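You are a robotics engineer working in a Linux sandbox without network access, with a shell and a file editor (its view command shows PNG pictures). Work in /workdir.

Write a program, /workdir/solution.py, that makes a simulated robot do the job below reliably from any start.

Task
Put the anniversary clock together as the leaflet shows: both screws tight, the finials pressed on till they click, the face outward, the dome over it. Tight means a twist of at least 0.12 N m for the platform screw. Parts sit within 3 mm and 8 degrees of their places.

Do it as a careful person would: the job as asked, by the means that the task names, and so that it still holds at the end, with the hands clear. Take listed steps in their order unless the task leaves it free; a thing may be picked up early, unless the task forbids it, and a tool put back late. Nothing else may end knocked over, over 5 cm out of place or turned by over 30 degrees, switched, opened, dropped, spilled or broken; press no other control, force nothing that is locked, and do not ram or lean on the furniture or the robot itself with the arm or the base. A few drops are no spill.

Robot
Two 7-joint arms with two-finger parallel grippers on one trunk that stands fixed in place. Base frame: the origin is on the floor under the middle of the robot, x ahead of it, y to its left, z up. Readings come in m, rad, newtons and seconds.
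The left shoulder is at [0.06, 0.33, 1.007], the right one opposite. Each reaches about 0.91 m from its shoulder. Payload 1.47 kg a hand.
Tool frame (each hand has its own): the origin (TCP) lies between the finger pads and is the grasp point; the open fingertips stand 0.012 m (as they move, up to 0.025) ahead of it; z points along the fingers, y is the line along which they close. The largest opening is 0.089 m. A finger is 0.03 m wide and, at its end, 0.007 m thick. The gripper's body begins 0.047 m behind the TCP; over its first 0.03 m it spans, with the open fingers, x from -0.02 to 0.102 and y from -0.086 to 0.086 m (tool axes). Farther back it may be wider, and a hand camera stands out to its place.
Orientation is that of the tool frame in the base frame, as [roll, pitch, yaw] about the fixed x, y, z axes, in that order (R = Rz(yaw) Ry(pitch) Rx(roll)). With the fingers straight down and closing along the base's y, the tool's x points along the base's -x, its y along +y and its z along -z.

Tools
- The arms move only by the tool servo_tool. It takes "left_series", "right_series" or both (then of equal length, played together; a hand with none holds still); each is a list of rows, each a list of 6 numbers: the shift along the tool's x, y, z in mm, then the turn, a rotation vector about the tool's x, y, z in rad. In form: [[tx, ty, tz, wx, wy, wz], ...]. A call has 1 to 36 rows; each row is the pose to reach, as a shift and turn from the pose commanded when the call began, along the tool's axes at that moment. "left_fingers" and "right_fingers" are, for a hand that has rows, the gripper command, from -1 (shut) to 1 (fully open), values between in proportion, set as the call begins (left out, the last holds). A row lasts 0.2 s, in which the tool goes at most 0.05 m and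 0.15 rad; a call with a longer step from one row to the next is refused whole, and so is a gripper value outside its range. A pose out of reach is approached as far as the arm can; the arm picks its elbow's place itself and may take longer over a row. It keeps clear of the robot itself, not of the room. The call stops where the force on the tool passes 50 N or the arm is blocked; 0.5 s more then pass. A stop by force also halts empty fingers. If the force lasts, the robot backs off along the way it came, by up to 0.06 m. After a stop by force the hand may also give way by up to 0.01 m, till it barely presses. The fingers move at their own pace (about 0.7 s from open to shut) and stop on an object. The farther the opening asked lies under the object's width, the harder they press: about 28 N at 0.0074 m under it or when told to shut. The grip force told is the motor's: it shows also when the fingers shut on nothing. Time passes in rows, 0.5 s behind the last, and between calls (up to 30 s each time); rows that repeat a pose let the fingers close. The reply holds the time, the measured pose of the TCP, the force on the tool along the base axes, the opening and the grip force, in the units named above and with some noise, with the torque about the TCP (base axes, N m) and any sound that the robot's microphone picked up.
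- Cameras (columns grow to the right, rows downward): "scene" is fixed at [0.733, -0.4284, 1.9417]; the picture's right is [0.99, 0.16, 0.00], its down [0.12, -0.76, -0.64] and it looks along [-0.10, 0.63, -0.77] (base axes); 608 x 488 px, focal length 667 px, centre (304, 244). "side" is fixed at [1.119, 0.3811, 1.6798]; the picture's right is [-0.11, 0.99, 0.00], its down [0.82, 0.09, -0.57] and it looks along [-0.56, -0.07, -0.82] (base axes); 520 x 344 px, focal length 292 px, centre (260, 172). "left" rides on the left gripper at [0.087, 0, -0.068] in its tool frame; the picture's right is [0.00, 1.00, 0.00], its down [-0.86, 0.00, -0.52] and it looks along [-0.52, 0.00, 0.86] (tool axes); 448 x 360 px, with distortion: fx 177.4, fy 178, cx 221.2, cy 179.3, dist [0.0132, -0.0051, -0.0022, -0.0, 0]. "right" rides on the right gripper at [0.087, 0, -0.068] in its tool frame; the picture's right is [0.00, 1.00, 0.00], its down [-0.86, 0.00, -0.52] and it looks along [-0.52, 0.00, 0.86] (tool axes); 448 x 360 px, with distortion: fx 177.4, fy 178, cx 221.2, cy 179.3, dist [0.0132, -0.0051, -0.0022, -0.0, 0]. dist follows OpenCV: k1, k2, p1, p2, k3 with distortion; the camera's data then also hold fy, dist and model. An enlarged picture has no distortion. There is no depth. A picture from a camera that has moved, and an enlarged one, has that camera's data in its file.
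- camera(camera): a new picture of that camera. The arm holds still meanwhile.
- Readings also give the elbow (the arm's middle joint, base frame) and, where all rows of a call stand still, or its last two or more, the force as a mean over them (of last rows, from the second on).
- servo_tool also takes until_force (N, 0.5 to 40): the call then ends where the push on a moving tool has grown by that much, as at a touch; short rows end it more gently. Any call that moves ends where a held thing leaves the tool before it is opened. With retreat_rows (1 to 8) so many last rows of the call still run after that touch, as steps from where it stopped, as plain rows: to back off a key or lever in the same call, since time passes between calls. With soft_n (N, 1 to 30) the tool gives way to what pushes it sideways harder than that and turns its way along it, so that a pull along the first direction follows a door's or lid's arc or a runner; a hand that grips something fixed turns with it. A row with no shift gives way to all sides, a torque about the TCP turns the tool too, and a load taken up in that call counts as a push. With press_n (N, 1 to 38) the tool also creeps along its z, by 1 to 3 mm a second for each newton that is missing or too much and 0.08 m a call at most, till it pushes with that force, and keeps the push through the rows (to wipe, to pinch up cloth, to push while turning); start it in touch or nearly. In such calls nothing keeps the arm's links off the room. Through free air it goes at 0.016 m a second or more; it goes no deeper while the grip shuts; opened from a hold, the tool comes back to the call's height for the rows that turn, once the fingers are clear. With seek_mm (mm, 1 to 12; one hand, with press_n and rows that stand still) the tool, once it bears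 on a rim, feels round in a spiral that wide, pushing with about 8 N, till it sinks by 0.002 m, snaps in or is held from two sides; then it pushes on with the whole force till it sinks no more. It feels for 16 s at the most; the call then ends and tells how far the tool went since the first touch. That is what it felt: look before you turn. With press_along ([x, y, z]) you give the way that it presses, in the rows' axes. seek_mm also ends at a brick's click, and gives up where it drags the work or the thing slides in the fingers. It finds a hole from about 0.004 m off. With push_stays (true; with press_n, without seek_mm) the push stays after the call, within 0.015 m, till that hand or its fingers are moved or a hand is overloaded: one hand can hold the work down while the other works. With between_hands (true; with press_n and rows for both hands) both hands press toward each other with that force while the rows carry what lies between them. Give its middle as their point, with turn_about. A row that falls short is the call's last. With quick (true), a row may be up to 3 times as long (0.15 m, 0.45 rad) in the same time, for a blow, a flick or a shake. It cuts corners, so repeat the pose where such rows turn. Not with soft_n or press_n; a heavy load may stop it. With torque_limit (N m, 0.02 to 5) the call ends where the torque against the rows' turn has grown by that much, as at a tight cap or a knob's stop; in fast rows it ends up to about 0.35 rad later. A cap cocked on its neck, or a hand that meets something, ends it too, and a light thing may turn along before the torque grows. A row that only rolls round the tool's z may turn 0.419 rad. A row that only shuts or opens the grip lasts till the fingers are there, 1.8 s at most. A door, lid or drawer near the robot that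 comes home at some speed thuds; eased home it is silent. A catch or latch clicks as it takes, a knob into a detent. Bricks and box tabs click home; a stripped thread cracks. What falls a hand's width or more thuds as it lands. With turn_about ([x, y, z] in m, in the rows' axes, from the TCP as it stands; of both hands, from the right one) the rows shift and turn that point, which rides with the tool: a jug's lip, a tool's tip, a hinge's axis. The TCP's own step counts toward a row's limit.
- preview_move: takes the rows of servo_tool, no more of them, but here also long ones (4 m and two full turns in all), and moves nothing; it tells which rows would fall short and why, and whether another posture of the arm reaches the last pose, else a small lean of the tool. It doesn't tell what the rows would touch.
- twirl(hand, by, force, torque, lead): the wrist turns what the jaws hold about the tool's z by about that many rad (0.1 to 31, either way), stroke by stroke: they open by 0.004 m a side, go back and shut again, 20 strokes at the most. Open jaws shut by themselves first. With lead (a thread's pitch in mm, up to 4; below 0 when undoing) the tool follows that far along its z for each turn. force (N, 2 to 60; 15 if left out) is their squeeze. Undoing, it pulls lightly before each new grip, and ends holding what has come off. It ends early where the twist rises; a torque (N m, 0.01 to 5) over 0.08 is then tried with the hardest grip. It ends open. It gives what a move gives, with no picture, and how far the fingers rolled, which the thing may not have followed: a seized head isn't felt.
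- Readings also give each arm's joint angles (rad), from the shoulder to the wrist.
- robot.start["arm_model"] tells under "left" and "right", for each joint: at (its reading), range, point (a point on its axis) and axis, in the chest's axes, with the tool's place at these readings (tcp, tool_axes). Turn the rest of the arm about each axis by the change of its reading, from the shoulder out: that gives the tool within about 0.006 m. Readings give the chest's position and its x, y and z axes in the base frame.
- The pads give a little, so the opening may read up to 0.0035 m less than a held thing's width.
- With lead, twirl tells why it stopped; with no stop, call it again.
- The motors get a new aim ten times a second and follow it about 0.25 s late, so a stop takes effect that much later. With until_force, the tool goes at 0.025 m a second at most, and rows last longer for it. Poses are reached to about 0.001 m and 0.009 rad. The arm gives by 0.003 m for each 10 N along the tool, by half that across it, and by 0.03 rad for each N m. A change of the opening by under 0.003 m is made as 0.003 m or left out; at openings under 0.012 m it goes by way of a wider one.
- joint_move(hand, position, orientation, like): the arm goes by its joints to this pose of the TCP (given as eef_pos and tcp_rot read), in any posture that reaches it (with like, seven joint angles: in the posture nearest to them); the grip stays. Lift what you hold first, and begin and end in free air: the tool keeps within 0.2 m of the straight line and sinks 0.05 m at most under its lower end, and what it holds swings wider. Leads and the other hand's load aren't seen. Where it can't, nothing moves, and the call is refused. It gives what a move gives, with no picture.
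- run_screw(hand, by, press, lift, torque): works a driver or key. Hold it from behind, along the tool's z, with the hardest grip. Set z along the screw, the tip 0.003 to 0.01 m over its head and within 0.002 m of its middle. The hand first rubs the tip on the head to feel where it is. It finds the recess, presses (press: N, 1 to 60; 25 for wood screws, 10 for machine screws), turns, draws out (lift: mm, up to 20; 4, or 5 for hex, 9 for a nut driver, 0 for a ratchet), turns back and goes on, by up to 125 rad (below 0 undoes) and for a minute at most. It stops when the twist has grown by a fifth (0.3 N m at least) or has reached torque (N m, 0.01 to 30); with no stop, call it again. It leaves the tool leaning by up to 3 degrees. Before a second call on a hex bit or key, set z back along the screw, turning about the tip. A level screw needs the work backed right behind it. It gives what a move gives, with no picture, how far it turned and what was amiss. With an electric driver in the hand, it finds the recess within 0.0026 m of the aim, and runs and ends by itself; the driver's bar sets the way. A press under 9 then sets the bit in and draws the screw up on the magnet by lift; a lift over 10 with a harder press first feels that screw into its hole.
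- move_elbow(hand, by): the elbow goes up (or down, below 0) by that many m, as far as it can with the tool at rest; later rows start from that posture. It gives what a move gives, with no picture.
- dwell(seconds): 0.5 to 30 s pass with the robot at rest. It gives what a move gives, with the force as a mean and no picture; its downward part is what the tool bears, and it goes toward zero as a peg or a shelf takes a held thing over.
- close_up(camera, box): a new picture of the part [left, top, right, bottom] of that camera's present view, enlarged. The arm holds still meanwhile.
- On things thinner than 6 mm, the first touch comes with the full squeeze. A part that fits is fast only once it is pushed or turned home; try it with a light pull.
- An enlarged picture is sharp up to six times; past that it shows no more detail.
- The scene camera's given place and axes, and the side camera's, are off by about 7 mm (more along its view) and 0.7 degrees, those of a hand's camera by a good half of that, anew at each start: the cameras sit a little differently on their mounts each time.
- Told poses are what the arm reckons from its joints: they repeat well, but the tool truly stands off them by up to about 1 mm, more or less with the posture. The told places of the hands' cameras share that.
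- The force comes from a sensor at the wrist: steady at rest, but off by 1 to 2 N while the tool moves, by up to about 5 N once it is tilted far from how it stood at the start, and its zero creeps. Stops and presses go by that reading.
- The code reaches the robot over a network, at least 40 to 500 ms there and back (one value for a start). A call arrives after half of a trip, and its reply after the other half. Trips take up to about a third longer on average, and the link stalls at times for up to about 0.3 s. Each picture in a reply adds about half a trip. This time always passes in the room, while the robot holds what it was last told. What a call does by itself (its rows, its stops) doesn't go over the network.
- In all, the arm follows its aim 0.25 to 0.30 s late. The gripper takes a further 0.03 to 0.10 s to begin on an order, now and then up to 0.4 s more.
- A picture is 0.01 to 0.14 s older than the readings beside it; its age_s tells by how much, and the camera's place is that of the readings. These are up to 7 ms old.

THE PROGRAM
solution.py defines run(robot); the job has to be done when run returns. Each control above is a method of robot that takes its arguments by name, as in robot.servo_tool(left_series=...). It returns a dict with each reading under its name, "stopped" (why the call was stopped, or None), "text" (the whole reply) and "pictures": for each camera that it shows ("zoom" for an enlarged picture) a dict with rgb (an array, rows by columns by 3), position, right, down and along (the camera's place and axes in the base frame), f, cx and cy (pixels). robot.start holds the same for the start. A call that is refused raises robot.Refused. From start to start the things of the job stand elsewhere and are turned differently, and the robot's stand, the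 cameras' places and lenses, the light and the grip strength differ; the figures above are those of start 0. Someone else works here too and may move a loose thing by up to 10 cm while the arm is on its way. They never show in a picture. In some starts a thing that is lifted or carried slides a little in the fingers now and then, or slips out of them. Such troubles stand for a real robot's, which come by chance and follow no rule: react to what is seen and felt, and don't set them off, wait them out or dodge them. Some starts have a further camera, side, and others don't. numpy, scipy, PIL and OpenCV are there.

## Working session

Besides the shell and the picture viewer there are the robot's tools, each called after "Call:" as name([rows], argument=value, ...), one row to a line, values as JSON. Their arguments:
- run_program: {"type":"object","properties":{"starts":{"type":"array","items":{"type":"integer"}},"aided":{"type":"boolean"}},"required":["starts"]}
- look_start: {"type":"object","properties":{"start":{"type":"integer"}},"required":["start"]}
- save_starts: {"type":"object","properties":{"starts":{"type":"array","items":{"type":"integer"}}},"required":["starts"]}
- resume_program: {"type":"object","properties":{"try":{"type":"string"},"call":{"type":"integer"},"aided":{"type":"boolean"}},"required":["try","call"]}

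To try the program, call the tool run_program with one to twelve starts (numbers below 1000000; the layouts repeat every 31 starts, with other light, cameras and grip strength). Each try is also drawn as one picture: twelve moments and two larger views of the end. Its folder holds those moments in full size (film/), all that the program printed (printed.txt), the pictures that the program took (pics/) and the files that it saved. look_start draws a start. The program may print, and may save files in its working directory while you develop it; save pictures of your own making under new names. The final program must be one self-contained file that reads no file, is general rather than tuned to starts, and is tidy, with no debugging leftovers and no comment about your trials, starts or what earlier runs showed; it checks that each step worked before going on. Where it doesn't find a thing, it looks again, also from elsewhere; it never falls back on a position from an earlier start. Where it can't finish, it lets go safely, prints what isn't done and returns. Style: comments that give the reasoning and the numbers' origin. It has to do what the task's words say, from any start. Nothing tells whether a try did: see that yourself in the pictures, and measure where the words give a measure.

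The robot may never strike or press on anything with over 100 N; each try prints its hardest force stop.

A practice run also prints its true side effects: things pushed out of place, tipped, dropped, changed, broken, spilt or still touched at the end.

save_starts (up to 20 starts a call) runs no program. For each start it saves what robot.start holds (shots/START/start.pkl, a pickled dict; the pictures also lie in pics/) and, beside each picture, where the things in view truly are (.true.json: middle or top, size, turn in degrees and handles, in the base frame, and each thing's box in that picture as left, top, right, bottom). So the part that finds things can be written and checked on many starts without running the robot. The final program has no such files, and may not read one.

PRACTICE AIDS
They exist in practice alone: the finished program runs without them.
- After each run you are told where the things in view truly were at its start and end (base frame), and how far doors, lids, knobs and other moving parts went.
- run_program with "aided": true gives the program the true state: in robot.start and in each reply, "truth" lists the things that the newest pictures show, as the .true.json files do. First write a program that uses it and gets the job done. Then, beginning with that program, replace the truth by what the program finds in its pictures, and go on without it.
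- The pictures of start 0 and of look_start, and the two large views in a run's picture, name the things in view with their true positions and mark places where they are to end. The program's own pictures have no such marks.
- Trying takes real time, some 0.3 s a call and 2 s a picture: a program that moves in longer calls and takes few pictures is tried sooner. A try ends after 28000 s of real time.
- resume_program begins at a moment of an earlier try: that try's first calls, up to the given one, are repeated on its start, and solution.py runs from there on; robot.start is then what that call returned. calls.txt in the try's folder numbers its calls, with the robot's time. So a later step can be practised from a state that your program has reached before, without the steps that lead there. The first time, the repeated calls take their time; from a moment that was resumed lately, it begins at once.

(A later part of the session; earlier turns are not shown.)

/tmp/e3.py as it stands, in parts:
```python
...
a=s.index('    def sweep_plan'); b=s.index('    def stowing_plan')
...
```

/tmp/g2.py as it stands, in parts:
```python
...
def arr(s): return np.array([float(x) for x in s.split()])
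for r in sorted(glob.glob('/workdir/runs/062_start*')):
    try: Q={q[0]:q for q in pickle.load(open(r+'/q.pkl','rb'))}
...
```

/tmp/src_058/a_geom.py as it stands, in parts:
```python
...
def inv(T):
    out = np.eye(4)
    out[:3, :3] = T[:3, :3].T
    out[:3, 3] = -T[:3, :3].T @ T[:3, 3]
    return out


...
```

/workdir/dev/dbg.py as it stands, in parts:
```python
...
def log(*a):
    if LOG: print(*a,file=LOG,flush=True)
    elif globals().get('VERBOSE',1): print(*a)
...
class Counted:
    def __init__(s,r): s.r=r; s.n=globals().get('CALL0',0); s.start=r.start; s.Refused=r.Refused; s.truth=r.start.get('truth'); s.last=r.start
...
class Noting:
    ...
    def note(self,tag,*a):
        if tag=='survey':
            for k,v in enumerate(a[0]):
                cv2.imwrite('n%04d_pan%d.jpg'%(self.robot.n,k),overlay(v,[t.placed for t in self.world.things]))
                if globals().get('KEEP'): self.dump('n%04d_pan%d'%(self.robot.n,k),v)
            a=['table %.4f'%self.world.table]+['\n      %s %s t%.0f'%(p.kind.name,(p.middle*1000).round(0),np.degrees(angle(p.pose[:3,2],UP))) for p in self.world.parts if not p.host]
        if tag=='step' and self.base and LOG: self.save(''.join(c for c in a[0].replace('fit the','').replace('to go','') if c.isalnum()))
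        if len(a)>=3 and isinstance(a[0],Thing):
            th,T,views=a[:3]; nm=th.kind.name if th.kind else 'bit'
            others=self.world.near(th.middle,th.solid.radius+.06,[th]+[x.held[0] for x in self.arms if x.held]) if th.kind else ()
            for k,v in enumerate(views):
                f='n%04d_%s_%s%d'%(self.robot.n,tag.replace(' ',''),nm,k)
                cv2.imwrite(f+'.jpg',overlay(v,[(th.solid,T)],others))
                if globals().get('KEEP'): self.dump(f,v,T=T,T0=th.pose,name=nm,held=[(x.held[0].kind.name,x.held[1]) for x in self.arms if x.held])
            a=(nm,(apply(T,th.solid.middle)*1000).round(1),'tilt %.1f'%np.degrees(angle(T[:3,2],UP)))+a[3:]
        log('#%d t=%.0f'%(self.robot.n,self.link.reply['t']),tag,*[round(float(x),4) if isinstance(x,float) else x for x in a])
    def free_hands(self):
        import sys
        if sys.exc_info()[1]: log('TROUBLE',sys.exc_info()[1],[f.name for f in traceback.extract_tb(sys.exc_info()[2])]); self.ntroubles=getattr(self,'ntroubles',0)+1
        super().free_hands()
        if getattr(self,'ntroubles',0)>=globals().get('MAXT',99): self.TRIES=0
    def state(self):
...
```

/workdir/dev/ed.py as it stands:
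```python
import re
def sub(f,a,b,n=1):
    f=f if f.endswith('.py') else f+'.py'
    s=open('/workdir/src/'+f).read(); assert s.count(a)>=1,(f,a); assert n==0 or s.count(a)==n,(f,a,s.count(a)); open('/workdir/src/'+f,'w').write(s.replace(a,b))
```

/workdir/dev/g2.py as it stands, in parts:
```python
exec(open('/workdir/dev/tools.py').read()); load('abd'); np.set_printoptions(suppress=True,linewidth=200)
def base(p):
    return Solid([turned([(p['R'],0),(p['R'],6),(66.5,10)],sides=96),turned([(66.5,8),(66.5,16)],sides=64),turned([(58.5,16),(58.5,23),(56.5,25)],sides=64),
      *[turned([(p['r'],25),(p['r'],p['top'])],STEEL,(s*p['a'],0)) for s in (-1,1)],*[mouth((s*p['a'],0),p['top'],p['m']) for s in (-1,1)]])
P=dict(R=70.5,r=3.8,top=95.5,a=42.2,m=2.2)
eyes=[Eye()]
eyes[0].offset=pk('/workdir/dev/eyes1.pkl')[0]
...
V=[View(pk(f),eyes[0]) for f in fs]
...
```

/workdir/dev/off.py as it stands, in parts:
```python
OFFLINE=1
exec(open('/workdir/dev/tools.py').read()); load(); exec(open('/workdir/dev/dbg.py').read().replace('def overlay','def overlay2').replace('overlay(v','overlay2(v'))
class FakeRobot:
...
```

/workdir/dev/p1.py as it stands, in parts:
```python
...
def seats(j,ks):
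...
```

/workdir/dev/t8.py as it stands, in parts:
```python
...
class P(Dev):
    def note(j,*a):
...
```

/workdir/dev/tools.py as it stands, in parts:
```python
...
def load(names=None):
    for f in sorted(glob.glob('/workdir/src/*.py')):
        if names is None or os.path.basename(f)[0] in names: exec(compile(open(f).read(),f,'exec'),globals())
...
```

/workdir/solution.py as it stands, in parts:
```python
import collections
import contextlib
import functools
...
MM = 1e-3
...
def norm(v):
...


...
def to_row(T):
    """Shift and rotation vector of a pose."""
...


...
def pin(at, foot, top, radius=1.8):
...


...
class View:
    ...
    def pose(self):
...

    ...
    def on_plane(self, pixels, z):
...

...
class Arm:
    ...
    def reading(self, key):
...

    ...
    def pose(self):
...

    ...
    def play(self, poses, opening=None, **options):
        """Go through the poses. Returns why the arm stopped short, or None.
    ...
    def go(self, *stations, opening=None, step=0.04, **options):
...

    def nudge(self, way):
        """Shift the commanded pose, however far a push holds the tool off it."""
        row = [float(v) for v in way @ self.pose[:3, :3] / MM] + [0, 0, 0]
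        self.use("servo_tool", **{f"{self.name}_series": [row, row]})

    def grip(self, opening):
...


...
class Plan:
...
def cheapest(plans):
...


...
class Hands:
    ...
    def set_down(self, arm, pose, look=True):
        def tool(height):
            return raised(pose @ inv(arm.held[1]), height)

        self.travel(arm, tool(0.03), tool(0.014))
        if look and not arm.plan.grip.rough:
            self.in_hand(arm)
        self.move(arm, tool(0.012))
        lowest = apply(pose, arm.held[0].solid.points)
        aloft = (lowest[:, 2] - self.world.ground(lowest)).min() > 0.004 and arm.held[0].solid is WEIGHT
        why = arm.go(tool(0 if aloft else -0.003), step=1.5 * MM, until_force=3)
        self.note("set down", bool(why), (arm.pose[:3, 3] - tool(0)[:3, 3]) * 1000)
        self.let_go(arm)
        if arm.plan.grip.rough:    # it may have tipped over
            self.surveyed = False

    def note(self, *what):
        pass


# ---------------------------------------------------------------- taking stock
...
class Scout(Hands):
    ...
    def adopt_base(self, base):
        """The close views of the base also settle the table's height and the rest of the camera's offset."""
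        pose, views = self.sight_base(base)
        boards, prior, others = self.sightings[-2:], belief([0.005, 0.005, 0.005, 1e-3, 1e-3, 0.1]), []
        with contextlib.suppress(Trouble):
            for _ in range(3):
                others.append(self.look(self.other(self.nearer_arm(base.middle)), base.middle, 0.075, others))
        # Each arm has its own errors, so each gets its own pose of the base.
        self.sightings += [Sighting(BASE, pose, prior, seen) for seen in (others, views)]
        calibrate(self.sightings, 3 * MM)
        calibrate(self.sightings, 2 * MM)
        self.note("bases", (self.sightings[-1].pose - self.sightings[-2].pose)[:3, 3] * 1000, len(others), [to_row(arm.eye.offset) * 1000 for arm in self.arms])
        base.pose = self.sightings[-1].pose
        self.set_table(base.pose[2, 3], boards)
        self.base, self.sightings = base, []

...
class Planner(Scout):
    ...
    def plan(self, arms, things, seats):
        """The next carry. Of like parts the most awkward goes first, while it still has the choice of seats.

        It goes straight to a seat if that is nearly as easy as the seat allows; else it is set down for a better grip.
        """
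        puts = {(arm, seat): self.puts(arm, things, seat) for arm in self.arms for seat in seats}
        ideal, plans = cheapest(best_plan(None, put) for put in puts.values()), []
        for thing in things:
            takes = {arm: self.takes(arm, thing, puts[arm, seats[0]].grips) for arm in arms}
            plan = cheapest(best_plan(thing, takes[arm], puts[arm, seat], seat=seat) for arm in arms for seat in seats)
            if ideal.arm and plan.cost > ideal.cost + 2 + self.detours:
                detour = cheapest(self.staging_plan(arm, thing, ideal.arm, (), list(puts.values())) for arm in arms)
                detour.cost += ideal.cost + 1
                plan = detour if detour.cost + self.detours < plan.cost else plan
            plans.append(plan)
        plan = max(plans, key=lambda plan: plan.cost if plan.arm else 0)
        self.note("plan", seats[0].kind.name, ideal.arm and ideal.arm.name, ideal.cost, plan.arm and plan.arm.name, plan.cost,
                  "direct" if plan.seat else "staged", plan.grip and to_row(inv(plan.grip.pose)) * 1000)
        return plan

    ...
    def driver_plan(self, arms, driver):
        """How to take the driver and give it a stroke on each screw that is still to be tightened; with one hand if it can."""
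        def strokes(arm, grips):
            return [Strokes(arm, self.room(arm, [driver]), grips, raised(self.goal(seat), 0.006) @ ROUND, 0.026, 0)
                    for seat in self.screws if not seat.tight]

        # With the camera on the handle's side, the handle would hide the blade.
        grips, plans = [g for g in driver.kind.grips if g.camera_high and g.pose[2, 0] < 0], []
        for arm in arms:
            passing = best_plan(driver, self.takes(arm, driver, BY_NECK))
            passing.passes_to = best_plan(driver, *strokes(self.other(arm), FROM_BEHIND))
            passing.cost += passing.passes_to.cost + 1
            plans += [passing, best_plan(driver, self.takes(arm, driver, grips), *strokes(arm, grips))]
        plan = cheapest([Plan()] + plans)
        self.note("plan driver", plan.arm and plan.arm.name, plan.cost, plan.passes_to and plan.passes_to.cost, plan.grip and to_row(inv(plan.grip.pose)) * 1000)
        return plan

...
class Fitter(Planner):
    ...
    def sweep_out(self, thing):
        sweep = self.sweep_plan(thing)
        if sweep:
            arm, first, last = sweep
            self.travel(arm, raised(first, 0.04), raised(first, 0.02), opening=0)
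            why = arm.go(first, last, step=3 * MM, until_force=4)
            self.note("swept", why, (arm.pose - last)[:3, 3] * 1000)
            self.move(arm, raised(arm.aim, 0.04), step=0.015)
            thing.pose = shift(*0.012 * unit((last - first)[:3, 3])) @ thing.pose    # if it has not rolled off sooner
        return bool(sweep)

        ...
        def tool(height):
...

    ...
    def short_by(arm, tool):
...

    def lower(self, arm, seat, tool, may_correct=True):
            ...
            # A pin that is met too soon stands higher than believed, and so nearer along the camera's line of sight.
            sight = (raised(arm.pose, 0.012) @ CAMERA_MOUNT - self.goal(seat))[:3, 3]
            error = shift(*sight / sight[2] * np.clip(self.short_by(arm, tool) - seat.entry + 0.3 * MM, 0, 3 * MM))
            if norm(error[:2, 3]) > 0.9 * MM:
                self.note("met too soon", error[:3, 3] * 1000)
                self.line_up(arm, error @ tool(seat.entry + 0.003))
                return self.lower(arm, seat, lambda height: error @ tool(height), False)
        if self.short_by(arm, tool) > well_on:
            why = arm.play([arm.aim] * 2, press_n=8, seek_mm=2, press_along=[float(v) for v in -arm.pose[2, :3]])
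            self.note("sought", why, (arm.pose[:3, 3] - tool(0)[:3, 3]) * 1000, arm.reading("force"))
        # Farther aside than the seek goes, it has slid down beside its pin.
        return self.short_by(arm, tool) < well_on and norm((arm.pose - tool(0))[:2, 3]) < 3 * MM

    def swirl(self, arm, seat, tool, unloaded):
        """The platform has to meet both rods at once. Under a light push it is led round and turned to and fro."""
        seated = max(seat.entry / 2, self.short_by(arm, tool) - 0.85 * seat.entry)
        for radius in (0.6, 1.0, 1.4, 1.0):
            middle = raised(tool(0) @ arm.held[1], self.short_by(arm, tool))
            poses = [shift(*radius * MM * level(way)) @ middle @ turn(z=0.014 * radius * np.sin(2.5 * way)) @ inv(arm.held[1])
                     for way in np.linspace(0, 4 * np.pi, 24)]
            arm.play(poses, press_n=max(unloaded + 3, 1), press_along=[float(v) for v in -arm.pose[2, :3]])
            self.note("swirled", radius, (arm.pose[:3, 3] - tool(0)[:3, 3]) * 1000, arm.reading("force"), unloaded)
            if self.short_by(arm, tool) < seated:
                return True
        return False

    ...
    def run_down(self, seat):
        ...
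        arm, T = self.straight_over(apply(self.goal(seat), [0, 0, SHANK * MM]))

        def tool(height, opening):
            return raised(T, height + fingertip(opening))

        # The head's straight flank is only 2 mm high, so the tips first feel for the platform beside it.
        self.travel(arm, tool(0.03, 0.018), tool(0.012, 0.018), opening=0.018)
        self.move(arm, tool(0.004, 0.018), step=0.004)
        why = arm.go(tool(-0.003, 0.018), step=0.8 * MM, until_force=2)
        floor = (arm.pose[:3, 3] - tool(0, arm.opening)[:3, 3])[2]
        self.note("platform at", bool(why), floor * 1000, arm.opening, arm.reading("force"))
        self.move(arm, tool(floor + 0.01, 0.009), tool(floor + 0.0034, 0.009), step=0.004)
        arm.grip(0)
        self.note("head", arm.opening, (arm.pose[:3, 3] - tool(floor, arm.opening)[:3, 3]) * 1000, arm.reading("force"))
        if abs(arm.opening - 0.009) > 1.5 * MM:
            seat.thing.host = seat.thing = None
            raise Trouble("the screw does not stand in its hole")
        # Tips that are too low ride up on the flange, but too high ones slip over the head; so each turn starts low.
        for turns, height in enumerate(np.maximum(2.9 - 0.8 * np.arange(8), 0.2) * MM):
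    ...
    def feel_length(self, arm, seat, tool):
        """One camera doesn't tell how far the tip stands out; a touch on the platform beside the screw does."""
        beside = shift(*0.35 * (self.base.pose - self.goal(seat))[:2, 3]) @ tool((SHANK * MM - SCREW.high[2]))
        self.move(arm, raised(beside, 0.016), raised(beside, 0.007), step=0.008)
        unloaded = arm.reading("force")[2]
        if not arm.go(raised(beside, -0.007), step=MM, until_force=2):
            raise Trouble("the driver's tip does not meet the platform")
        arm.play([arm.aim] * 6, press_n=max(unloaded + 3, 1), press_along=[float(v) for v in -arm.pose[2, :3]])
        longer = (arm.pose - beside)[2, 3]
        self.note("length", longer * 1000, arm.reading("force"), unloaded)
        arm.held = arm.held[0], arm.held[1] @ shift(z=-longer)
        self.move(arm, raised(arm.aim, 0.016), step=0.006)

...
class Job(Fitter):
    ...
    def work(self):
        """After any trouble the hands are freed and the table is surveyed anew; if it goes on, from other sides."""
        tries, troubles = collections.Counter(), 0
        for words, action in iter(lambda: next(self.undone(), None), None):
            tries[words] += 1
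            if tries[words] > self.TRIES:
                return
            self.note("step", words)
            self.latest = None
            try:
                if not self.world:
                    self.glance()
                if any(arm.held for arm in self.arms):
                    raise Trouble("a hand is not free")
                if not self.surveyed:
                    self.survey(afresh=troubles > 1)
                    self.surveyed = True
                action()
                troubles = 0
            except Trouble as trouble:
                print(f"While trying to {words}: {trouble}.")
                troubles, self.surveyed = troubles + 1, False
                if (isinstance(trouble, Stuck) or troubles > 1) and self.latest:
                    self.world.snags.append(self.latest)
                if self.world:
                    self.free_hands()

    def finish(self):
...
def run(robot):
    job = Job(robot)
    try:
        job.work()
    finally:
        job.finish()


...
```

```bash
cd /workdir; sed -i 's#runs/062_start\*#runs/06[0-2]_start*#' /tmp/g2.py; python /tmp/g2.py | cut -c1-210 | awk '{ if (length($0)>118 || $0 !~ /cf0\.[789]|cf1/) print }' | head -50; python /tmp/g2.py | grep -o "lo\[[^]]*\] cf.*" | awk -F'[][]' '{split($2,a," "); printf "%s/%s ", a[3], $3}'
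```

```text
060_11 ih[ 0.1 -0.  -0. ] sh0.89
060_11 ih[-0.2 -0.3  1.6] sh0.91 r lean90 lo[-0.3  0.2  6.1] lo[0.7 0.5 5.9] so[ 0.9 -0.6  0.8] F[-1.5  0.9  8.4] cf0.85
060_14 ih[ 0.1  0.1 -3.2] sh0.97
060_15 ih[ 0.1 -0.2 -6.5] sh0.75 r lean91 lo[ 0.4 -0.2  8.9] lo[0.8 0.1 9.1] so[-2.5  0.2  4.2] F[0.  0.1 1.6]
060_15 ih[ 0.1 -0.2 -7.2] sh0.81 r lean91 lo[ 0.6 -0.1  9. ] lo[ 0.6 -0.1  8.9] so[-2.2 -0.3  3.7] F[2.1 0.5 8.1] cf0.8
060_15 ih[-0.  -0.1 -0.9] sh0.8 r lean91 lo[-0.  -0.1  8.4] lo[0.4 0.4 8.7] so[-1.6 -0.1  3.6] F[-2.4  0.9  8. ] cf0.91
060_16 ih[ 0.2 -0.1 -0. ] sh0.94
060_16 ih[-0.1 -0.2 -0.9] sh0.93 r lean90 lo[ 0.  -0.5  7. ] lo[0.1 0.1 6.5] so[-0.7  0.3  2.4] F[-0.   0.9  8.3] cf1.0
060_16 ih[-0.   0.2 -0.1] sh0.87 r lean90 lo[ 0.4 -0.   7.3] lo[-0.1 -0.4  6.5] so[ 0.5 -1.1  2.1] F[-1.2  0.6  8. ] cf0.88
060_18 ih[ 0.  -0.1 -3.6] sh0.92 l lean90 lo[0.1 0.3 7.3] lo[0.2 0.1 6.8] so[1.3 1.2 5.7] F[-1.4 -2.7  8.1]
060_18 ih[   0.5   -0.1 -179.5] sh0.84
060_18 ih[-0.1 -0.8 -2.9] sh0.86 l lean90 lo[-0.1  0.4  6.4] lo[-0.1  0.4  6.4] so[-0.3 -1.   2.4] F[-1.9  1.6  8.3] cf0.98
060_19 ih[-0.1 -0.7 -0.4] sh0.83 r lean-30 lo[0.  0.6 7.3] lo[0.1 0.7 7.1] so[-3.2  0.9  1.5] F[1.1 0.3 8.9]
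060_19 ih[-0.2 -1.2 -0. ] sh0.82 r lean-30 lo[-0.1  0.2  7.4] lo[0.  0.3 7.4] so[-0.1  1.   6. ] F[-1.   1.1  9.2]
060_19 ih[-0.3 -1.3  0.2] sh0.44 r lean-30 lo[0.3 0.2 6.2] lo[ 1. -0.  4.] cf0.18
060_36 ih[ 0.2 -0.2 -9.6] sh0.78
060_36 ih[-0.1 -0.1  0.2] sh0.44 l lean90 lo[ 0.1 -0.2  5.3] lo[0.  0.  2.2] cf0.68
061_13 ih[-0.4 -2.   0.7] sh0.67
061_13 ih[ 0.2 -0.  -3.8] sh1.0
061_13 ih[-0.1 -0.8 -4.1] sh0.88 l lean90 lo[ 0.  -0.5  6.9] lo[-0.4 -0.1  5.7] so[-1.3 -0.5  2. ] F[ 2.9 -0.7  7.3] cf1.0
061_31 ih[ 0. -1. -0.] sh0.72
061_31 ih[  0.3  -0.1 -12.3] sh0.94 l lean91 lo[-0.  -0.   6.2] lo[0.1 0.1 5.7] so[-0.6  0.2  1.8] F[2.8 4.8 4.7] cf0.85
061_33 ih[ 0.2  0.3 -0. ] sh0.65
061_37 ih[-0.1 -0.1  0. ] sh0.92
061_37 ih[0.1 0.2 0.3] sh0.53 r lean91 lo[-0.3 -0.1  8.3] lo[-0.5  0.1  8.1] so[-4.   1.   3.4] F[ 1.6 -0.3  8.6]
061_37 ih[ 0.   0.  -0.9] sh0.50
061_41 ih[ 0.1 -0.1 -0.3] sh0.84 r lean-30 lo[ 0.1 -0.8  7.9] lo[-0.1 -0.8  7.8] so[-4.2  0.9  2.1] F[ 0.1 -0.2  2. ]
061_41 ih[-0.2 -0.7  0.8] sh0.81 r lean-30 lo[-0.4 -0.5  7.4] lo[-0.6 -0.3  7.4] so[ 2.4 -0.2  2.6] F[-4.3 -0.6  8.5] cf0.02
061_49 ih[ 0.1 -0.2 -7. ] sh0.96 l lean90 lo[-0.5  0.6  6.8] lo[-0.5  0.5  6.7] so[-0.5  0.2  2.2] F[-1.5 -2.7  9.6] cf0.86
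061_49 ih[ 0.1  0.1 -3.1] sh0.85 l lean90 lo[-0.4  0.1  6.8] lo[-0.5  0.1  6.6] so[-1.1 -0.1  2.6] F[3.8 0.6 7.4] cf0.91
062_32 ih[ 0.  -0.2  0. ] sh0.93
062_32 ih[0.  0.2 0. ] sh0.95
062_47 ih[ 0.3  0.5 -0. ] sh0.95
062_48 ih[-0.1 -0.   1. ] sh0.46 r lean90 lo[-0.2 -0.   6.5] lo[ 0.3 -0.   5.8] so[-2.9  1.3  2.2] F[ 4.  -0.3  6.4]
062_48 ih[-0.1 -0.1 -0.9] sh0.41 r lean90 lo[ 0.7 -0.2  7.4] lo[0.4 0.1 7.3] so[0.3 0.1 6.9] F[4.  0.3 7. ]
062_48 ih[ 0.2  0.3 -3.9] sh0.51 r lean90 lo[ 0.6 -0.3  7.5] lo[ 0.3 -0.1  7.4] so[-1.4 -1.6 -1. ] F[2.2 1.1 8.1] cf0.10
062_50 ih[ 0.3 -0.  -5.4] sh1.0
062_50 ih[-0.1 -0.6 -5.7] sh0.91 l lean91 lo[-0.2  0.6  6.2] lo[0.3 0.1 5.4] so[-0.6 -0.5  1.1] F[-0.6  3.3  7.6] cf0.92
062_68 ih[-0.1  0.1 -0.1] sh0.91
062_72 ih[-0.1 -1.  -0.6] sh0.63 r lean-30 lo[-0.3 -0.3  7.6] lo[-0.5 -0.6  7.7] lo[-0.1 -0.2  4.7] lo[-0.3  0.7  0.1] cf0.71
2.4/ cf0.87 1.4/ cf0.96 1.5/ cf0.91 3.1/ cf0.91 2.6/ cf0.89 4./ cf0.18 2.3/ cf0.82 1.9/ cf0.96 2.2/ cf0.68 2./ cf0.81 2.2/ cf0.75 2.9/ cf0.92 1.4/ cf0.92 2.3/ cf0.91 2./ cf0.94 2.1/ cf0.92 2.2/ cf0.74 2./ cf0.92 2.1/ cf0.70 2.1/ cf0.75 2.1/ cf0.91 0.1/ cf0.71 
```

```bash
cd /workdir; cat src/d_vision.py | sed -n 1,246p
```

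```text
# ---------------------------------------------------------------- pictures and fitting solids to them

class View:
    """An undistorted picture. told is the camera's pose as the robot gives it; eye.offset corrects it."""

    def __init__(self, picture, eye, hidden_by=()):
        self.eye, self.hidden_by = eye, list(hidden_by)
        self.f, self.centre = picture["f"], np.array([picture["cx"], picture["cy"]])
        self.told = frame(picture["position"], picture["along"], np.asarray(picture["right"], float))
        self.tool, self.rgb = self.told @ inv(CAMERA_MOUNT), picture["rgb"]
        self.size = np.array(self.rgb.shape[1::-1])
        self.smooth = cv2.GaussianBlur(self.rgb.astype(np.float32), (0, 0), 0.8)
        r, g, b = cv2.split(self.smooth)
        # Ratios, so that shade leaves the two hues alone; the constants keep near-black quiet.
        self.tones = cv2.merge([(g - b) / (g + b + 16), np.log(g + 16) / 4, (r - g) / (r + g + 16)])

    @property
    def pose(self):
        return self.told @ self.eye.offset

    def pixels(self, points):
        """Pixels of points that are given in the camera's frame."""
        return self.centre + self.f * points[..., :2] / np.maximum(points[..., 2:], 1e-3)

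    def project(self, points):
        return self.pixels(apply(inv(self.pose), points))

    def rays(self, pixels):
        d = np.c_[(np.atleast_2d(pixels) - self.centre) / self.f, np.ones(len(np.atleast_2d(pixels)))]
        return d / np.linalg.norm(d, axis=1, keepdims=True) @ self.pose[:3, :3].T

    def on_plane(self, pixels, z):
        rays, origin = self.rays(pixels), self.pose[:3, 3]
        return origin + rays * ((z - origin[2]) / np.minimum(rays[:, 2:], -1e-6))

    def inside(self, pixels, margin=0):
        return ((pixels >= margin) & (pixels <= self.size - 1 - margin)).all(-1)


class Eye:
    """How a camera truly sits on its mount, and how red the bare table looks to it."""

    def __init__(self):
        self.offset, self.table_red = np.eye(4), 0.0


def first_hits(view, pixels, placed):
    """For each pixel the nearest of the (solid, pose) pairs' pieces: its running number, stuff and distance."""
    rays, origin = view.rays(pixels), view.pose[:3, 3]
    depth, stuff = [np.full(len(rays), 1e3)], [NOTHING]
    for solid, T in placed:
        local_origin, local_rays = apply(inv(T), origin), rays @ T[:3, :3]
        # A countersunk mouth lies a little inside its piece, and still shows.
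        depth += [p.entry(local_origin, local_rays) - 2 * MM * (p.stuff == HOLE) for p in solid.pieces]
        stuff += [p.stuff for p in solid.pieces]
    nearest = np.argmin(depth, axis=0)
    return nearest - 1, np.array(stuff)[nearest], np.min(depth, axis=0)


def outline(view, solid, T, others, spacing):
    """Visible points on the borders of a solid's pieces: place, outward normal, stuff within and without."""
    to_camera = inv(view.pose) @ T
    places, normals, owners = [], [], []
    for k, piece in enumerate(solid.pieces):
        uv = view.pixels(apply(to_camera, piece.points))
        ring = cv2.convexHull(uv.astype(np.float32), returnPoints=False)[:, 0]
        after = np.roll(ring, -1)
        sides = uv[after] - uv[ring]
        lengths = np.maximum(np.hypot(*sides.T), 1e-9)
        ends = np.cumsum(lengths)
        s = np.linspace(0, ends[-1], int(np.clip(ends[-1] / spacing, 8, 400)), endpoint=False) + 0.5
        i = np.minimum(np.searchsorted(ends, s), len(ring) - 1)
        share = (1 - (ends[i] - s) / lengths[i])[:, None]
        places.append(piece.points[ring[i]] * (1 - share) + piece.points[after[i]] * share)
        normals.append(sides[i, ::-1] * [1, -1] / lengths[i, None])
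        owners.append(np.full(len(s), k))
    places, normals, owners = np.vstack(places), np.vstack(normals), np.concatenate(owners)
    uv = view.pixels(apply(to_camera, places))
    keep = view.inside(uv, 3)
    places, normals, owners, uv = places[keep], normals[keep], owners[keep], uv[keep]
    n = len(uv)
    piece, stuff, depth = first_hits(view, np.vstack([uv - normals, uv + 2 * normals]),
                                     [(solid, T), *others, *view.hidden_by])
    foreign_in_front = (piece[n:] >= len(solid.pieces)) & (depth[n:] < depth[:n] + 2 * MM)
    shows = (stuff[:n] != stuff[n:]) | (depth[n:] > depth[:n] + 6 * MM) & (piece[n:] >= len(solid.pieces))
    keep = (piece[:n] == owners) & shows & (stuff[:n] != OTHER) & ~foreign_in_front
    return places[keep], normals[keep], stuff[:n][keep], stuff[n:][keep]


def edge_strength(change, within, without):
    """How well each outward change of (yellow, light, red) suits a border between these stuffs."""
    yellow, light, red = change[..., 0], change[..., 1], change[..., 2]
    any_change = np.sqrt(yellow ** 2 + light ** 2 + red ** 2)
    within, without = within[:, None], without[:, None]
    return np.select(
        [within == without, within == HOLE, without == HOLE, within == BRASS, within == BLACK, within == BLUE,
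         without == BRASS, (within == WOOD) & (without == BLUE)],
        [any_change / 2, light, -light, -yellow, light, yellow, yellow, -yellow], any_change)


def changes_across(image, uv, normals, steps):
    """How the image changes along each normal at these steps (pixels), as a mean of three lanes."""
    steps = np.r_[steps[0] - 1, steps, steps[-1] + 1]
    profile = 0
    for aside in (-1.2, 0, 1.2):
        at = (uv + aside * normals[:, ::-1] * [1, -1])[:, None] + steps[:, None] * normals[:, None]
        profile = profile + cv2.remap(image, at.astype(np.float32), None, cv2.INTER_LINEAR,
                                      borderMode=cv2.BORDER_REPLICATE) / 3
    return profile[:, 2:] - profile[:, :-2]


def best_peak(strength, steps, merit):
    """Place (to a fraction of a step) and height of each row's peak of highest merit."""
    a, b, c = strength[:, :-2], strength[:, 1:-1], strength[:, 2:]
    merit = np.where((b >= a) & (b > c), merit[:, 1:-1], 0)
    i, k = np.arange(len(strength)), merit.argmax(1)
    a, b, c = a[i, k], b[i, k], c[i, k]
    fine = np.clip(0.5 * (a - c) / np.minimum(a - 2 * b + c, -1e-9), -0.5, 0.5)
    return steps[1:-1][k] + fine, np.where(merit[i, k] > 0, b, 0)


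def find_edges(view, uv, normals, within, without, reach):
    """Offset (pixels, along the normal) and strength of the likeliest edge within reach of each point."""
    steps = np.arange(-reach - 1, reach + 2.0)
    strength = edge_strength(changes_across(view.tones, uv, normals, steps), within, without)
    # Strong edges count alike (0.08 is a clear one), so that of two the nearer is taken.
    offset, strength = best_peak(strength, steps, np.tanh(strength / 0.08) * np.exp(-0.8 * (steps / reach) ** 2))
    # Ratios draw a blurred edge toward its dark side, so its exact place is taken from the plain
    # colours: for brass from the blue, of which brass has little in light and shade alike.
    steps = np.arange(-3.0, 4.0)
    change = changes_across(view.smooth, uv + offset[:, None] * normals, normals, steps)
    plain = np.where(((within == BRASS) & (without != BRASS))[:, None], change[..., 2], np.linalg.norm(change, axis=2))
    fine, height = best_peak(plain, steps, plain)
    return offset + np.where(height > 4, fine, 0), strength


def edge_equations(view, T, border, reach):
    """Residuals, weights and their derivatives by the solid's pose and by the camera's offset."""
    places, normals, within, without = border
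    to_camera = inv(view.pose) @ T
    P = apply(to_camera, places)
    uv = view.pixels(P)
    offset, strength = find_edges(view, uv, normals, within, without, reach)
    slope = np.c_[normals, -((uv - view.centre) * normals).sum(1) / view.f] * view.f / P[:, 2:]
    local = slope @ to_camera[:3, :3]
    weight = np.clip((strength - 0.012) / 0.04, 0, 1)
    return offset, weight, np.c_[local, np.cross(places, local)], -np.c_[slope, np.cross(P, slope)]


def pixels_per_metre(view, point):
    return view.f / max(apply(inv(view.pose), point)[2], 0.02)


def belief(doubt, axes=np.eye(4)):
    """Inverse covariance of a solid's pose, from doubts (m, rad) in axes that are given in the solid's frame."""
    R, p = axes[:3, :3].T, axes[:3, 3]
    A = np.block([[R, R @ np.cross(np.eye(3), p).T], [np.zeros((3, 3)), R]]) / np.asarray(doubt)[:, None]
    return A.T @ A


FREE = belief([0.005, 0.005, 0.005, 0.3, 0.3, 0.3])
FLAT = belief([0.005, 0.005, 0.005, 1e-3, 1e-3, 0.3])


def weighed_edges(view, T, solid, border, reach, progress):
    """Edge equations of one view, looking less far for edges as the fit goes on.

    All points of a view err together by about 0.06 mm or 0.2 pixels, however many there are.
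    """
    scale = pixels_per_metre(view, apply(T, solid.middle))
    far = max(reach * scale, 3)
    span = int(min(far * (3 / far) ** progress, 40))
    offset, weight, by_pose, by_eye = edge_equations(view, T, border, span)
    found = (np.abs(offset) < max(1.5, 0.25 * MM * scale)) & (weight > 0.15)
    weight = weight / (1 + (offset / (0.3 * span)) ** 2) * 2 / (max(len(weight), 40) * max(0.2, 6e-5 * scale) ** 2)
    return offset, weight, by_pose, by_eye, found


def fit(solid, T, views, prior=FREE, others=(), reach=3 * MM, rounds=4, spacing=5):
    """Move a solid from T till its outline lies on the edges in the views.

    Returns the pose, and the share of the outline that has an edge under it.
    """
    guess, share = T, 0.0
    for k in range(rounds):
        borders = [(v, outline(v, solid, T, others, spacing)) for v in views]
        borders = [(v, b) for v, b in borders if len(b[0]) > 3]
        if not borders:
            return T, 0.0
        for _ in range(3):
            H, g, hits = prior.copy(), -prior @ to_row(inv(guess) @ T), []
            for view, border in borders:
                offset, weight, J, _, found = weighed_edges(view, T, solid, border, reach, k / max(rounds - 1, 1))
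                H += J.T @ (J * weight[:, None])
                g += J.T @ (weight * offset)
                hits.append(found)
            T = T @ from_row(np.linalg.solve(H, g))
            share = float(np.concatenate(hits).mean())
    return T, share


def dial_shows(view, T, others):
    """From 1 if the side of the face in view has the colour that it should have at this pose, to -1 if it has the other's."""
    facing = unit(view.pose[:3, 3] - apply(T, FACE.middle)) @ -T[:3, 1]
    disc = [(x, -1.5 * np.sign(facing), 27 + z) for x in range(-14, 15, 2) for z in range(-14, 15, 2)]
    pixels = view.project(apply(T, np.array(disc) * MM))
    piece = first_hits(view, pixels, [(FACE, T), *others, *view.hidden_by])[0]
    pixels = pixels[view.inside(pixels) & (piece >= 0) & (piece < len(FACE.pieces))].astype(int)
    # Yellowness is about 0 on the white dial and 0.4 on brass.
    whiteness = np.clip((0.2 - view.tones[pixels[:, 1], pixels[:, 0], 0]) / 0.12, -1, 1)
    return facing * whiteness.sum() / len(disc)


class Sighting:
    """A solid, its pose as far as it is known, and views that show it."""

    def __init__(self, solid, pose, prior, views):
        self.solid, self.pose, self.guess, self.prior, self.views = solid, pose, pose, prior, views


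def calibrate(sightings, reach, rounds=6):
    """Fit the cameras' offsets on their mounts together with the poses of things that they saw."""
    eyes = list({view.eye: None for sighting in sightings for view in sighting.views})
    slot = {unknown: np.arange(6 * k, 6 * k + 6) for k, unknown in enumerate(eyes + sightings)}
    mount = belief([0.004, 0.004, 0.006, 0.007, 0.007, 0.007])
    for k in range(rounds):
        H, g = np.zeros((6 * len(slot),) * 2), np.zeros(6 * len(slot))
        for unknown, prior, error in ([(eye, mount, eye.offset) for eye in eyes]
                                      + [(s, s.prior, inv(s.guess) @ s.pose) for s in sightings]):
            H[np.ix_(slot[unknown], slot[unknown])], g[slot[unknown]] = prior, -prior @ to_row(error)
        for s in sightings:
            for view in s.views:
                border = outline(view, s.solid, s.pose, (), 6)
                if len(border[0]) > 3:
                    offset, weight, by_pose, by_eye, _ = weighed_edges(view, s.pose, s.solid, border, reach,
                                                                       k / (rounds - 1))
                    J, both = np.c_[by_pose, by_eye], np.r_[slot[s], slot[view.eye]]
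                    H[np.ix_(both, both)] += J.T @ (J * weight[:, None])
                    g[both] += J.T @ (weight * offset)
        step = np.linalg.solve(H, g)
        for s in sightings:
            s.pose = s.pose @ from_row(step[slot[s]])
        for eye in eyes:
            eye.offset = eye.offset @ from_row(step[slot[eye]])
```

```bash
cd /workdir; cp -r src /tmp/src_pre063; cat > /tmp/e1.py <<'E'
exec(open('/workdir/dev/ed.py').read())
sub('a_geom','import collections\nimport contextlib','''"""Put the anniversary clock together as its leaflet shows.

Seeing: every part has a model of convex pieces. Panoramas from the hand cameras are laid onto a chart of the table,
where silhouettes tell the parts apart; close views then fit each model's outline to the edges in the picture.
Planning: grips, postures and ways are chosen by their cost against those models. A part that can't go straight to
its place is first set down for a better grip, and one that is hemmed in is freed.
Doing: each part is looked at before it is taken, in the fingers and on its place, and is put on by touch.
Whatever fails raises Trouble; the hands are then freed, the table is surveyed anew and the step is tried again.
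"""

import collections
import contextlib''')
sub('i_job','''            why = arm.go(first, last, step=3 * MM, until_force=4)
            self.note("swept", why, (arm.pose - last)[:3, 3] * 1000)''','''            arm.go(first, last, step=3 * MM, until_force=4)
            self.note("swept", (arm.pose - last)[:3, 3] * 1000)''')
sub('i_job','''            why = arm.play([arm.aim] * 2, press_n=8, seek_mm=2, press_along=[float(v) for v in -arm.pose[2, :3]])
            self.note("sought", why, (arm.pose[:3, 3] - tool(0)[:3, 3]) * 1000, arm.reading("force"))
        # Farther aside than the seek goes, it has slid down beside its pin.
        return self.short_by(arm, tool) < well_on and norm((arm.pose - tool(0))[:2, 3]) < 3 * MM
''','''            arm.press([arm.aim] * 2, 8, seek_mm=2)
            self.note("sought", self.link.reply["stopped"], (arm.pose[:3, 3] - tool(0)[:3, 3]) * 1000, arm.reading("force"))
        # Farther aside than the seek goes, or well past its catch without a click, it has slid down beside its pin.
        lowest = seat.catch - 2 * MM if seat.catch and not self.link.clicked else -np.inf
        return lowest < self.short_by(arm, tool) < well_on and norm((arm.pose - tool(0))[:2, 3]) < 3 * MM
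''')
sub('i_job','''arm.play(poses, press_n=max(unloaded + 3, 1), press_along=[float(v) for v in -arm.pose[2, :3]])''','arm.press(poses, unloaded + 3)')
sub('i_job','''arm.play([arm.aim] * 6, press_n=max(unloaded + 3, 1), press_along=[float(v) for v in -arm.pose[2, :3]])''','arm.press([arm.aim] * 6, unloaded + 3)')
sub('e_arm','''    def nudge(self, way):''','''    def press(self, poses, force, **options):
        """Go through the poses while pushing straight down."""
        return self.play(poses, press_n=max(force, 1), press_along=(-self.pose[2, :3]).tolist(), **options)

    def nudge(self, way):''')
sub('i_job','''        why = arm.go(tool(-0.003, 0.018), step=0.8 * MM, until_force=2)''','''        arm.go(tool(-0.003, 0.018), step=0.8 * MM, until_force=2)''')
sub('i_job','self.note("platform at", bool(why),','self.note("platform at", bool(self.link.reply["stopped"]),')
sub('h_hands','''        why = arm.go(tool(0 if aloft else -0.003), step=1.5 * MM, until_force=3)
        self.note("set down", bool(why),''','''        arm.go(tool(0 if aloft else -0.003), step=1.5 * MM, until_force=3)
        self.note("set down", bool(self.link.reply["stopped"]),''')
sub('i_job','''        plan = cheapest([Plan()] + plans)
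        self.note("plan driver", plan.arm and plan.arm.name, plan.cost, plan.passes_to and plan.passes_to.cost, plan.grip and to_row(inv(plan.grip.pose)) * 1000)
        return plan''','''        self.note("plan driver", *[(plan.arm and plan.arm.name, round(plan.cost, 1), bool(plan.passes_to)) for plan in plans])
        return cheapest([Plan()] + plans)''')
sub('i_job','''        plan = max(plans, key=lambda plan: plan.cost if plan.arm else 0)
        self.note("plan", seats[0].kind.name, ideal.arm and ideal.arm.name, ideal.cost, plan.arm and plan.arm.name, plan.cost,
                  "direct" if plan.seat else "staged", plan.grip and to_row(inv(plan.grip.pose)) * 1000)
        return plan''','''        self.note("plan", seats[0].kind.name, ideal.arm and ideal.arm.name, ideal.cost, max(plans, key=lambda plan: plan.cost if plan.arm else 0))
        return max(plans, key=lambda plan: plan.cost if plan.arm else 0)''')
sub('i_job','''            except Trouble as trouble:
                print(''','''            except Exception as trouble:    # a picture that shows too little can also leave a fit with nothing to go on
                print(''')
sub('i_job','''                with contextlib.suppress(Trouble):
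                    if arm.held:''','''                with contextlib.suppress(Exception):    # whatever fails, the next remedy is tried
                    if arm.held:''')
sub('i_job','''    job = Job(robot)
    try:
        job.work()
    finally:
        job.finish()''','''    job = Job(robot)
    job.work()
    job.finish()''')
sub('d_vision','''    def on_plane(self, pixels, z):
        rays, origin = self.rays(pixels), self.pose[:3, 3]
        return origin + rays * ((z - origin[2]) / np.minimum(rays[:, 2:], -1e-6))

''','')
sub('d_vision','''    def __init__(self, picture, eye, hidden_by=()):
        self.eye, self.hidden_by = eye, list(hidden_by)''','''    def __init__(self, picture, eye):
        self.eye, self.hidden_by = eye, []''')
E
grep -n "on_plane\|View(" dev/*.py src/*.py | cut -c1-140; python /tmp/e1.py
cat > dev/build.py <<'E'
import glob,sys,pickle,base64,re
src=''.join(open(f).read() for f in sorted(glob.glob('/workdir/src/*.py'))).rstrip()+'\n'
if len(sys.argv)==1:
    src=re.sub(r'(?m)^ *self\.note\(.*\n','',src).replace('\n    def note(self, *what):\n        pass\n','')
    assert 'note(' not in src
for f in sys.argv[1:]:
    if f.endswith('.pkl'): src+='\nimport pickle,base64\nSTATE=globals().get("STATE",[])+[base64.b64decode(%r)]\n'%base64.b64encode(open(f,'rb').read())
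    elif '=' in f: src+='\n'+f+'\n'
    else: src+='\n\n'+open(f).read()
compile(src,'solution.py','exec'); open('/workdir/solution.py','w').write(src); print(len(src.splitlines()),'lines')
E
python - <<'E'
s=open('/workdir/dev/dbg.py').read()
s=s.replace("        if tag=='step' and self.base","        if tag=='plan':\n            p=a[-1]; a=a[:-1]+(p.arm and p.arm.name,p.cost,'direct' if p.seat else 'staged',p.grip and to_row(inv(p.grip.pose))*1000)\n        if tag=='step' and self.base")
s=s.replace("self.ntroubles=getattr(self,'ntroubles',0)+1\n","self.ntroubles=getattr(self,'ntroubles',0)+1\n        if sys.exc_info()[1] and not isinstance(sys.exc_info()[1],Trouble): log('BUG',traceback.format_exc()); print('BUG')\n")
open('/workdir/dev/dbg.py','w').write(s)
E
python dev/build.py; python - <<'E'
import ast,collections,re
src=open('/workdir/solution.py').read(); t=ast.parse(src)
words=collections.Counter(re.findall(r'[A-Za-z_]\w*',re.sub(r'#.*','',src)))
for n in ast.walk(t):
    if isinstance(n,(ast.FunctionDef,ast.ClassDef)) and words[n.name]<2: print('unused def',n.name)
    if isinstance(n,ast.Attribute) and isinstance(n.ctx,ast.Store) and not any(isinstance(m,ast.Attribute) and m.attr==n.attr and isinstance(m.ctx,ast.Load) for m in ast.walk(t)): print('unused attr',n.attr)
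    if isinstance(n,ast.FunctionDef):
        st={m.id for m in ast.walk(n) if isinstance(m,ast.Name) and isinstance(m.ctx,ast.Store)}|{a.arg for a in n.args.args}; ld={m.id for m in ast.walk(n) if isinstance(m,ast.Name) and isinstance(m.ctx,ast.Load)}
        u=st-ld-{'_'}
        if u: print(n.name,u)
for n in t.body:
    if isinstance(n,ast.Assign):
        for m in ast.walk(n):
            if isinstance(m,ast.Name) and isinstance(m.ctx,ast.Store) and words[m.id]<2: print('unused const',m.id)
print(collections.Counter(len(l)//10*10 for l in src.split('\n') if len(l)>119))
E
grep -n "plan" dev/t8.py | head
```

```text
dev/e2.py:5:    poses=find_boards([View(p,Eye()) for c,p in robot.start['pictures'].items() if c not in HANDS],.748)
dev/g1.py:7:V=[View(pk(f),eyes[pk(f)['hand']=='right']) for f in sorted(glob.glob('/workdir/runs/008_start1/cal*.pkl'))]
dev/g2.py:9:V=[View(pk(f),eyes[0]) for f in fs]
dev/g3.py:22:  mk=lambda f:View(pk(f),eyes[pk(f).get('hand')=='right'])
dev/g4.py:7:    p=pk(f); v=View(p,e); v.told=p['cmd']@from_row(np.array([0.0865,0,-0.0676,-0.4258,-0.4258,1.5286]))
dev/g4.py:12:    print('cmd',c.round(1),'| seen-cmd',(d-ref)[:2].round(2),'| tcp-cmd',((p['T']-p['cmd'])[:3,3]*1000).round(2),'| cam-cmd',((
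dev/g5.py:8:    return View(p,(ey or eyes)[p.get('hand')=='right'],hid)
dev/tools.py:70:    T=d['told']; return View(dict(rgb=d['rgb'],f=d['f'],cx=d['c'][0],cy=d['c'][1],position=T[:3,3],along=T[:3,2],right=T[:3,
src/d_vision.py:32:    def on_plane(self, pixels, z):
src/h_hands.py:71:        view = View(picture, arm.eye)
src/h_hands.py:362:            poses = find_boards([View(picture, Eye()) for picture in pictures.values()], DESK + BOARD_THICK)
3069 lines
__init__ {'self'}
move {'self'}
view {'self'}
pick {'share'}
grasp {'self'}
pads {'self'}
stand {'seat'}
Counter({120: 70, 130: 16})
1:# offline planning over saved survey states
11:    def pick(j,plan,views):
12:        j.last=plan; G=plan.taken@plan.grip.pose; j.travel(plan.arm,backed(G,.04),G,backed(G,.04),opening=plan.grip.width+plan.spare+.01); plan.arm.grip(plan.grip.width); plan.arm.held=plan.thing,inv(plan.grip.pose); plan.arm.plan=plan
15:    def sight_offer(j,plan,pose): print(' FLIP',end=''); return pose
16:    def grasp(j,plan,pose):
17:        plan.arm.go(pose@plan.grip.pose); plan.arm.grip(plan.grip.width); plan.arm.held=plan.thing,inv(plan.grip.pose); plan.arm.plan=plan
```

```bash
cd /workdir; export OMP_NUM_THREADS=1 OPENBLAS_NUM_THREADS=1; cat /tmp/c7.py; sed -n 1,10p dev/t8.py; (timeout 500 python dev/t8.py 0 2>&1 | tail -5 | cut -c1-600) & timeout 400 python /tmp/c7.py 2>&1 | tail; wait; ls runs/062_start40/*onseat* runs/062_start40/*confirm*weight*pkl 2>/dev/null | head -30
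```

```text
exec(open('/workdir/dev/off.py').read())
R='/workdir/runs/062_start40/'
def case(fs,lay=9):
    j=offline(R+fs[0]+'.pkl',lay); V=[saved_view(j,R+f+'.pkl') for f in fs]; d=pk(R+fs[0]+'.pkl'); return j,V,d
tilt=lambda T:np.degrees(angle(T[:3,2],UP))
def show(j,th,V,T,name):
    for k,v in enumerate(V): cv2.imwrite('/tmp/%s%d.jpg'%(name,k),overlay2(v,[(th.solid,T)]))
j,V,d=case(['n0251_examine_weight0','n0251_examine_weight1'])
th=min(j.loose(KINDS['weight']),key=lambda t:norm(t.middle-apply(d['T'],WEIGHT.middle))); print(th.middle*1000,tilt(th.pose))
m=apply(d['T'],WEIGHT.middle); t0=time.time()
fits=[j.refit(th,V,FREE,3*MM,shift(*m)@yaw@turn(y=t)@shift(*-WEIGHT.middle)) for t in (.5,1.0) for yaw in spins(6)]
print(time.time()-t0)
for T,s in sorted(fits,key=lambda f:-f[1])[:5]: print('%.2f'%s,apply(T,WEIGHT.middle)*1000,T[:3,2],tilt(T))
show(j,th,V,max(fits,key=lambda f:f[1])[0],'e')
for fs in (['n0474_onseat_weight0','n0474_onseat_weight1'],['n0277_confirm_weight0'],['n0277_confirm_weight0','n0282_confirm_weight0']):
    j,V,d=case(fs); seat=min([q for q in j.seats if q.kind.name=='weight'],key=lambda q:norm(j.goal(q)[:2,3]-d['T'][:2,3])); goal=j.goal(seat)
    th=seat.thing or part('weight',goal); top=raised(goal,seat.entry)
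    for name,gs in (('lifts',[raised(goal,l) for l in np.arange(0,.015,.003)]),('cocked',[top@yaw@turn(y=.25)@shift(z=l-seat.entry) for l in (.007,.01) for yaw in spins(4)])):
        fits=[j.refit(th,V,FREE,2*MM,T) for T in gs]; T,s=max(fits,key=lambda f:f[1]); print(fs[-1],name,'%.2f'%s,(T-goal)[:3,3]*1000,tilt(T))
    if 'onseat' in fs[0]: show(j,th,V,T,'s')
# offline planning over saved survey states
import warnings; warnings.simplefilter('ignore')
import os
exec(open('/workdir/dev/off.py').read()); VERBOSE=0
tilt=lambda T:np.degrees(angle(T[:3,2],UP))
class P(Dev):
    def note(j,*a):
        if a[0]=="meeting": print(" meet",a[1].round(),a[2].round(1),"%.1f"%a[3],end="")
    def examine(j,arm,thing):
        j.take_post(arm,thing.middle,thing.solid.radius,()); return []
0.83 [540.79 291.7  751.99] [-0.66  0.07  0.75] 41.61766095182894
0.75 [540.66 291.74 751.74] [-0.57  0.01  0.82] 34.90895733129308
0.53 [540.6  291.95 751.12] [-0.38 -0.17  0.91] 24.58765163032355
0.49 [540.39 291.28 751.89] [-0.37  0.31  0.88] 28.86862990693701
n0474_onseat_weight1 lifts 0.47 [-1.67 -1.45  9.05] 6.146987428022432
n0474_onseat_weight1 cocked 0.67 [-0.57  0.15  9.28] 17.650826337485974
n0277_confirm_weight0 lifts 0.89 [-0.59 -4.67 10.58] 6.201162737382792
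n0277_confirm_weight0 cocked 0.91 [-0.48 -4.74 10.6 ] 7.1285443546488745
n0282_confirm_weight0 lifts 0.71 [-0.72 -0.52  9.3 ] 14.835869339088271
n0282_confirm_weight0 cocked 0.72 [-0.85 -0.19  9.72] 18.02440125365352
0: platfo l5.8(t8>0 h0 [394. 879.]) meet [620. 280. 880.] [-0.4  0.8  0.5] 0.3 FLIP screw l5.0(t180>0 h0 [622. 405.]) scre l3.0 drv l3.0 finial l6.3(t89>90 h0 [671. 304.])  63s
runs/062_start40/n0200_confirm_weight0.pkl
runs/062_start40/n0239_confirm_weight0.pkl
runs/062_start40/n0277_confirm_weight0.pkl
runs/062_start40/n0282_confirm_weight0.pkl
runs/062_start40/n0286_confirm_weight0.pkl
runs/062_start40/n0474_onseat_weight0.jpg
runs/062_start40/n0474_onseat_weight0.pkl
runs/062_start40/n0474_onseat_weight1.jpg
runs/062_start40/n0474_onseat_weight1.pkl
runs/062_start40/n0483_onseat_weight0.jpg
runs/062_start40/n0483_onseat_weight0.pkl
runs/062_start40/n0483_onseat_weight1.jpg
runs/062_start40/n0483_onseat_weight1.pkl
runs/062_start40/n0680_confirm_weight0.pkl
runs/062_start40/n0685_confirm_weight0.pkl
runs/062_start40/n0690_confirm_weight0.pkl
runs/062_start40/n0880_onseat_weight0.jpg
runs/062_start40/n0880_onseat_weight0.pkl
runs/062_start40/n0880_onseat_weight1.jpg
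runs/062_start40/n0880_onseat_weight1.pkl
runs/062_start40/n0889_onseat_weight0.jpg
runs/062_start40/n0889_onseat_weight0.pkl
runs/062_start40/n0889_onseat_weight1.jpg
runs/062_start40/n0889_onseat_weight1.pkl
runs/062_start40/n1079_onseat_weight0.jpg
runs/062_start40/n1079_onseat_weight0.pkl
runs/062_start40/n1079_onseat_weight1.jpg
runs/062_start40/n1079_onseat_weight1.pkl
runs/062_start40/n1088_onseat_weight0.jpg
runs/062_start40/n1088_onseat_weight0.pkl
```

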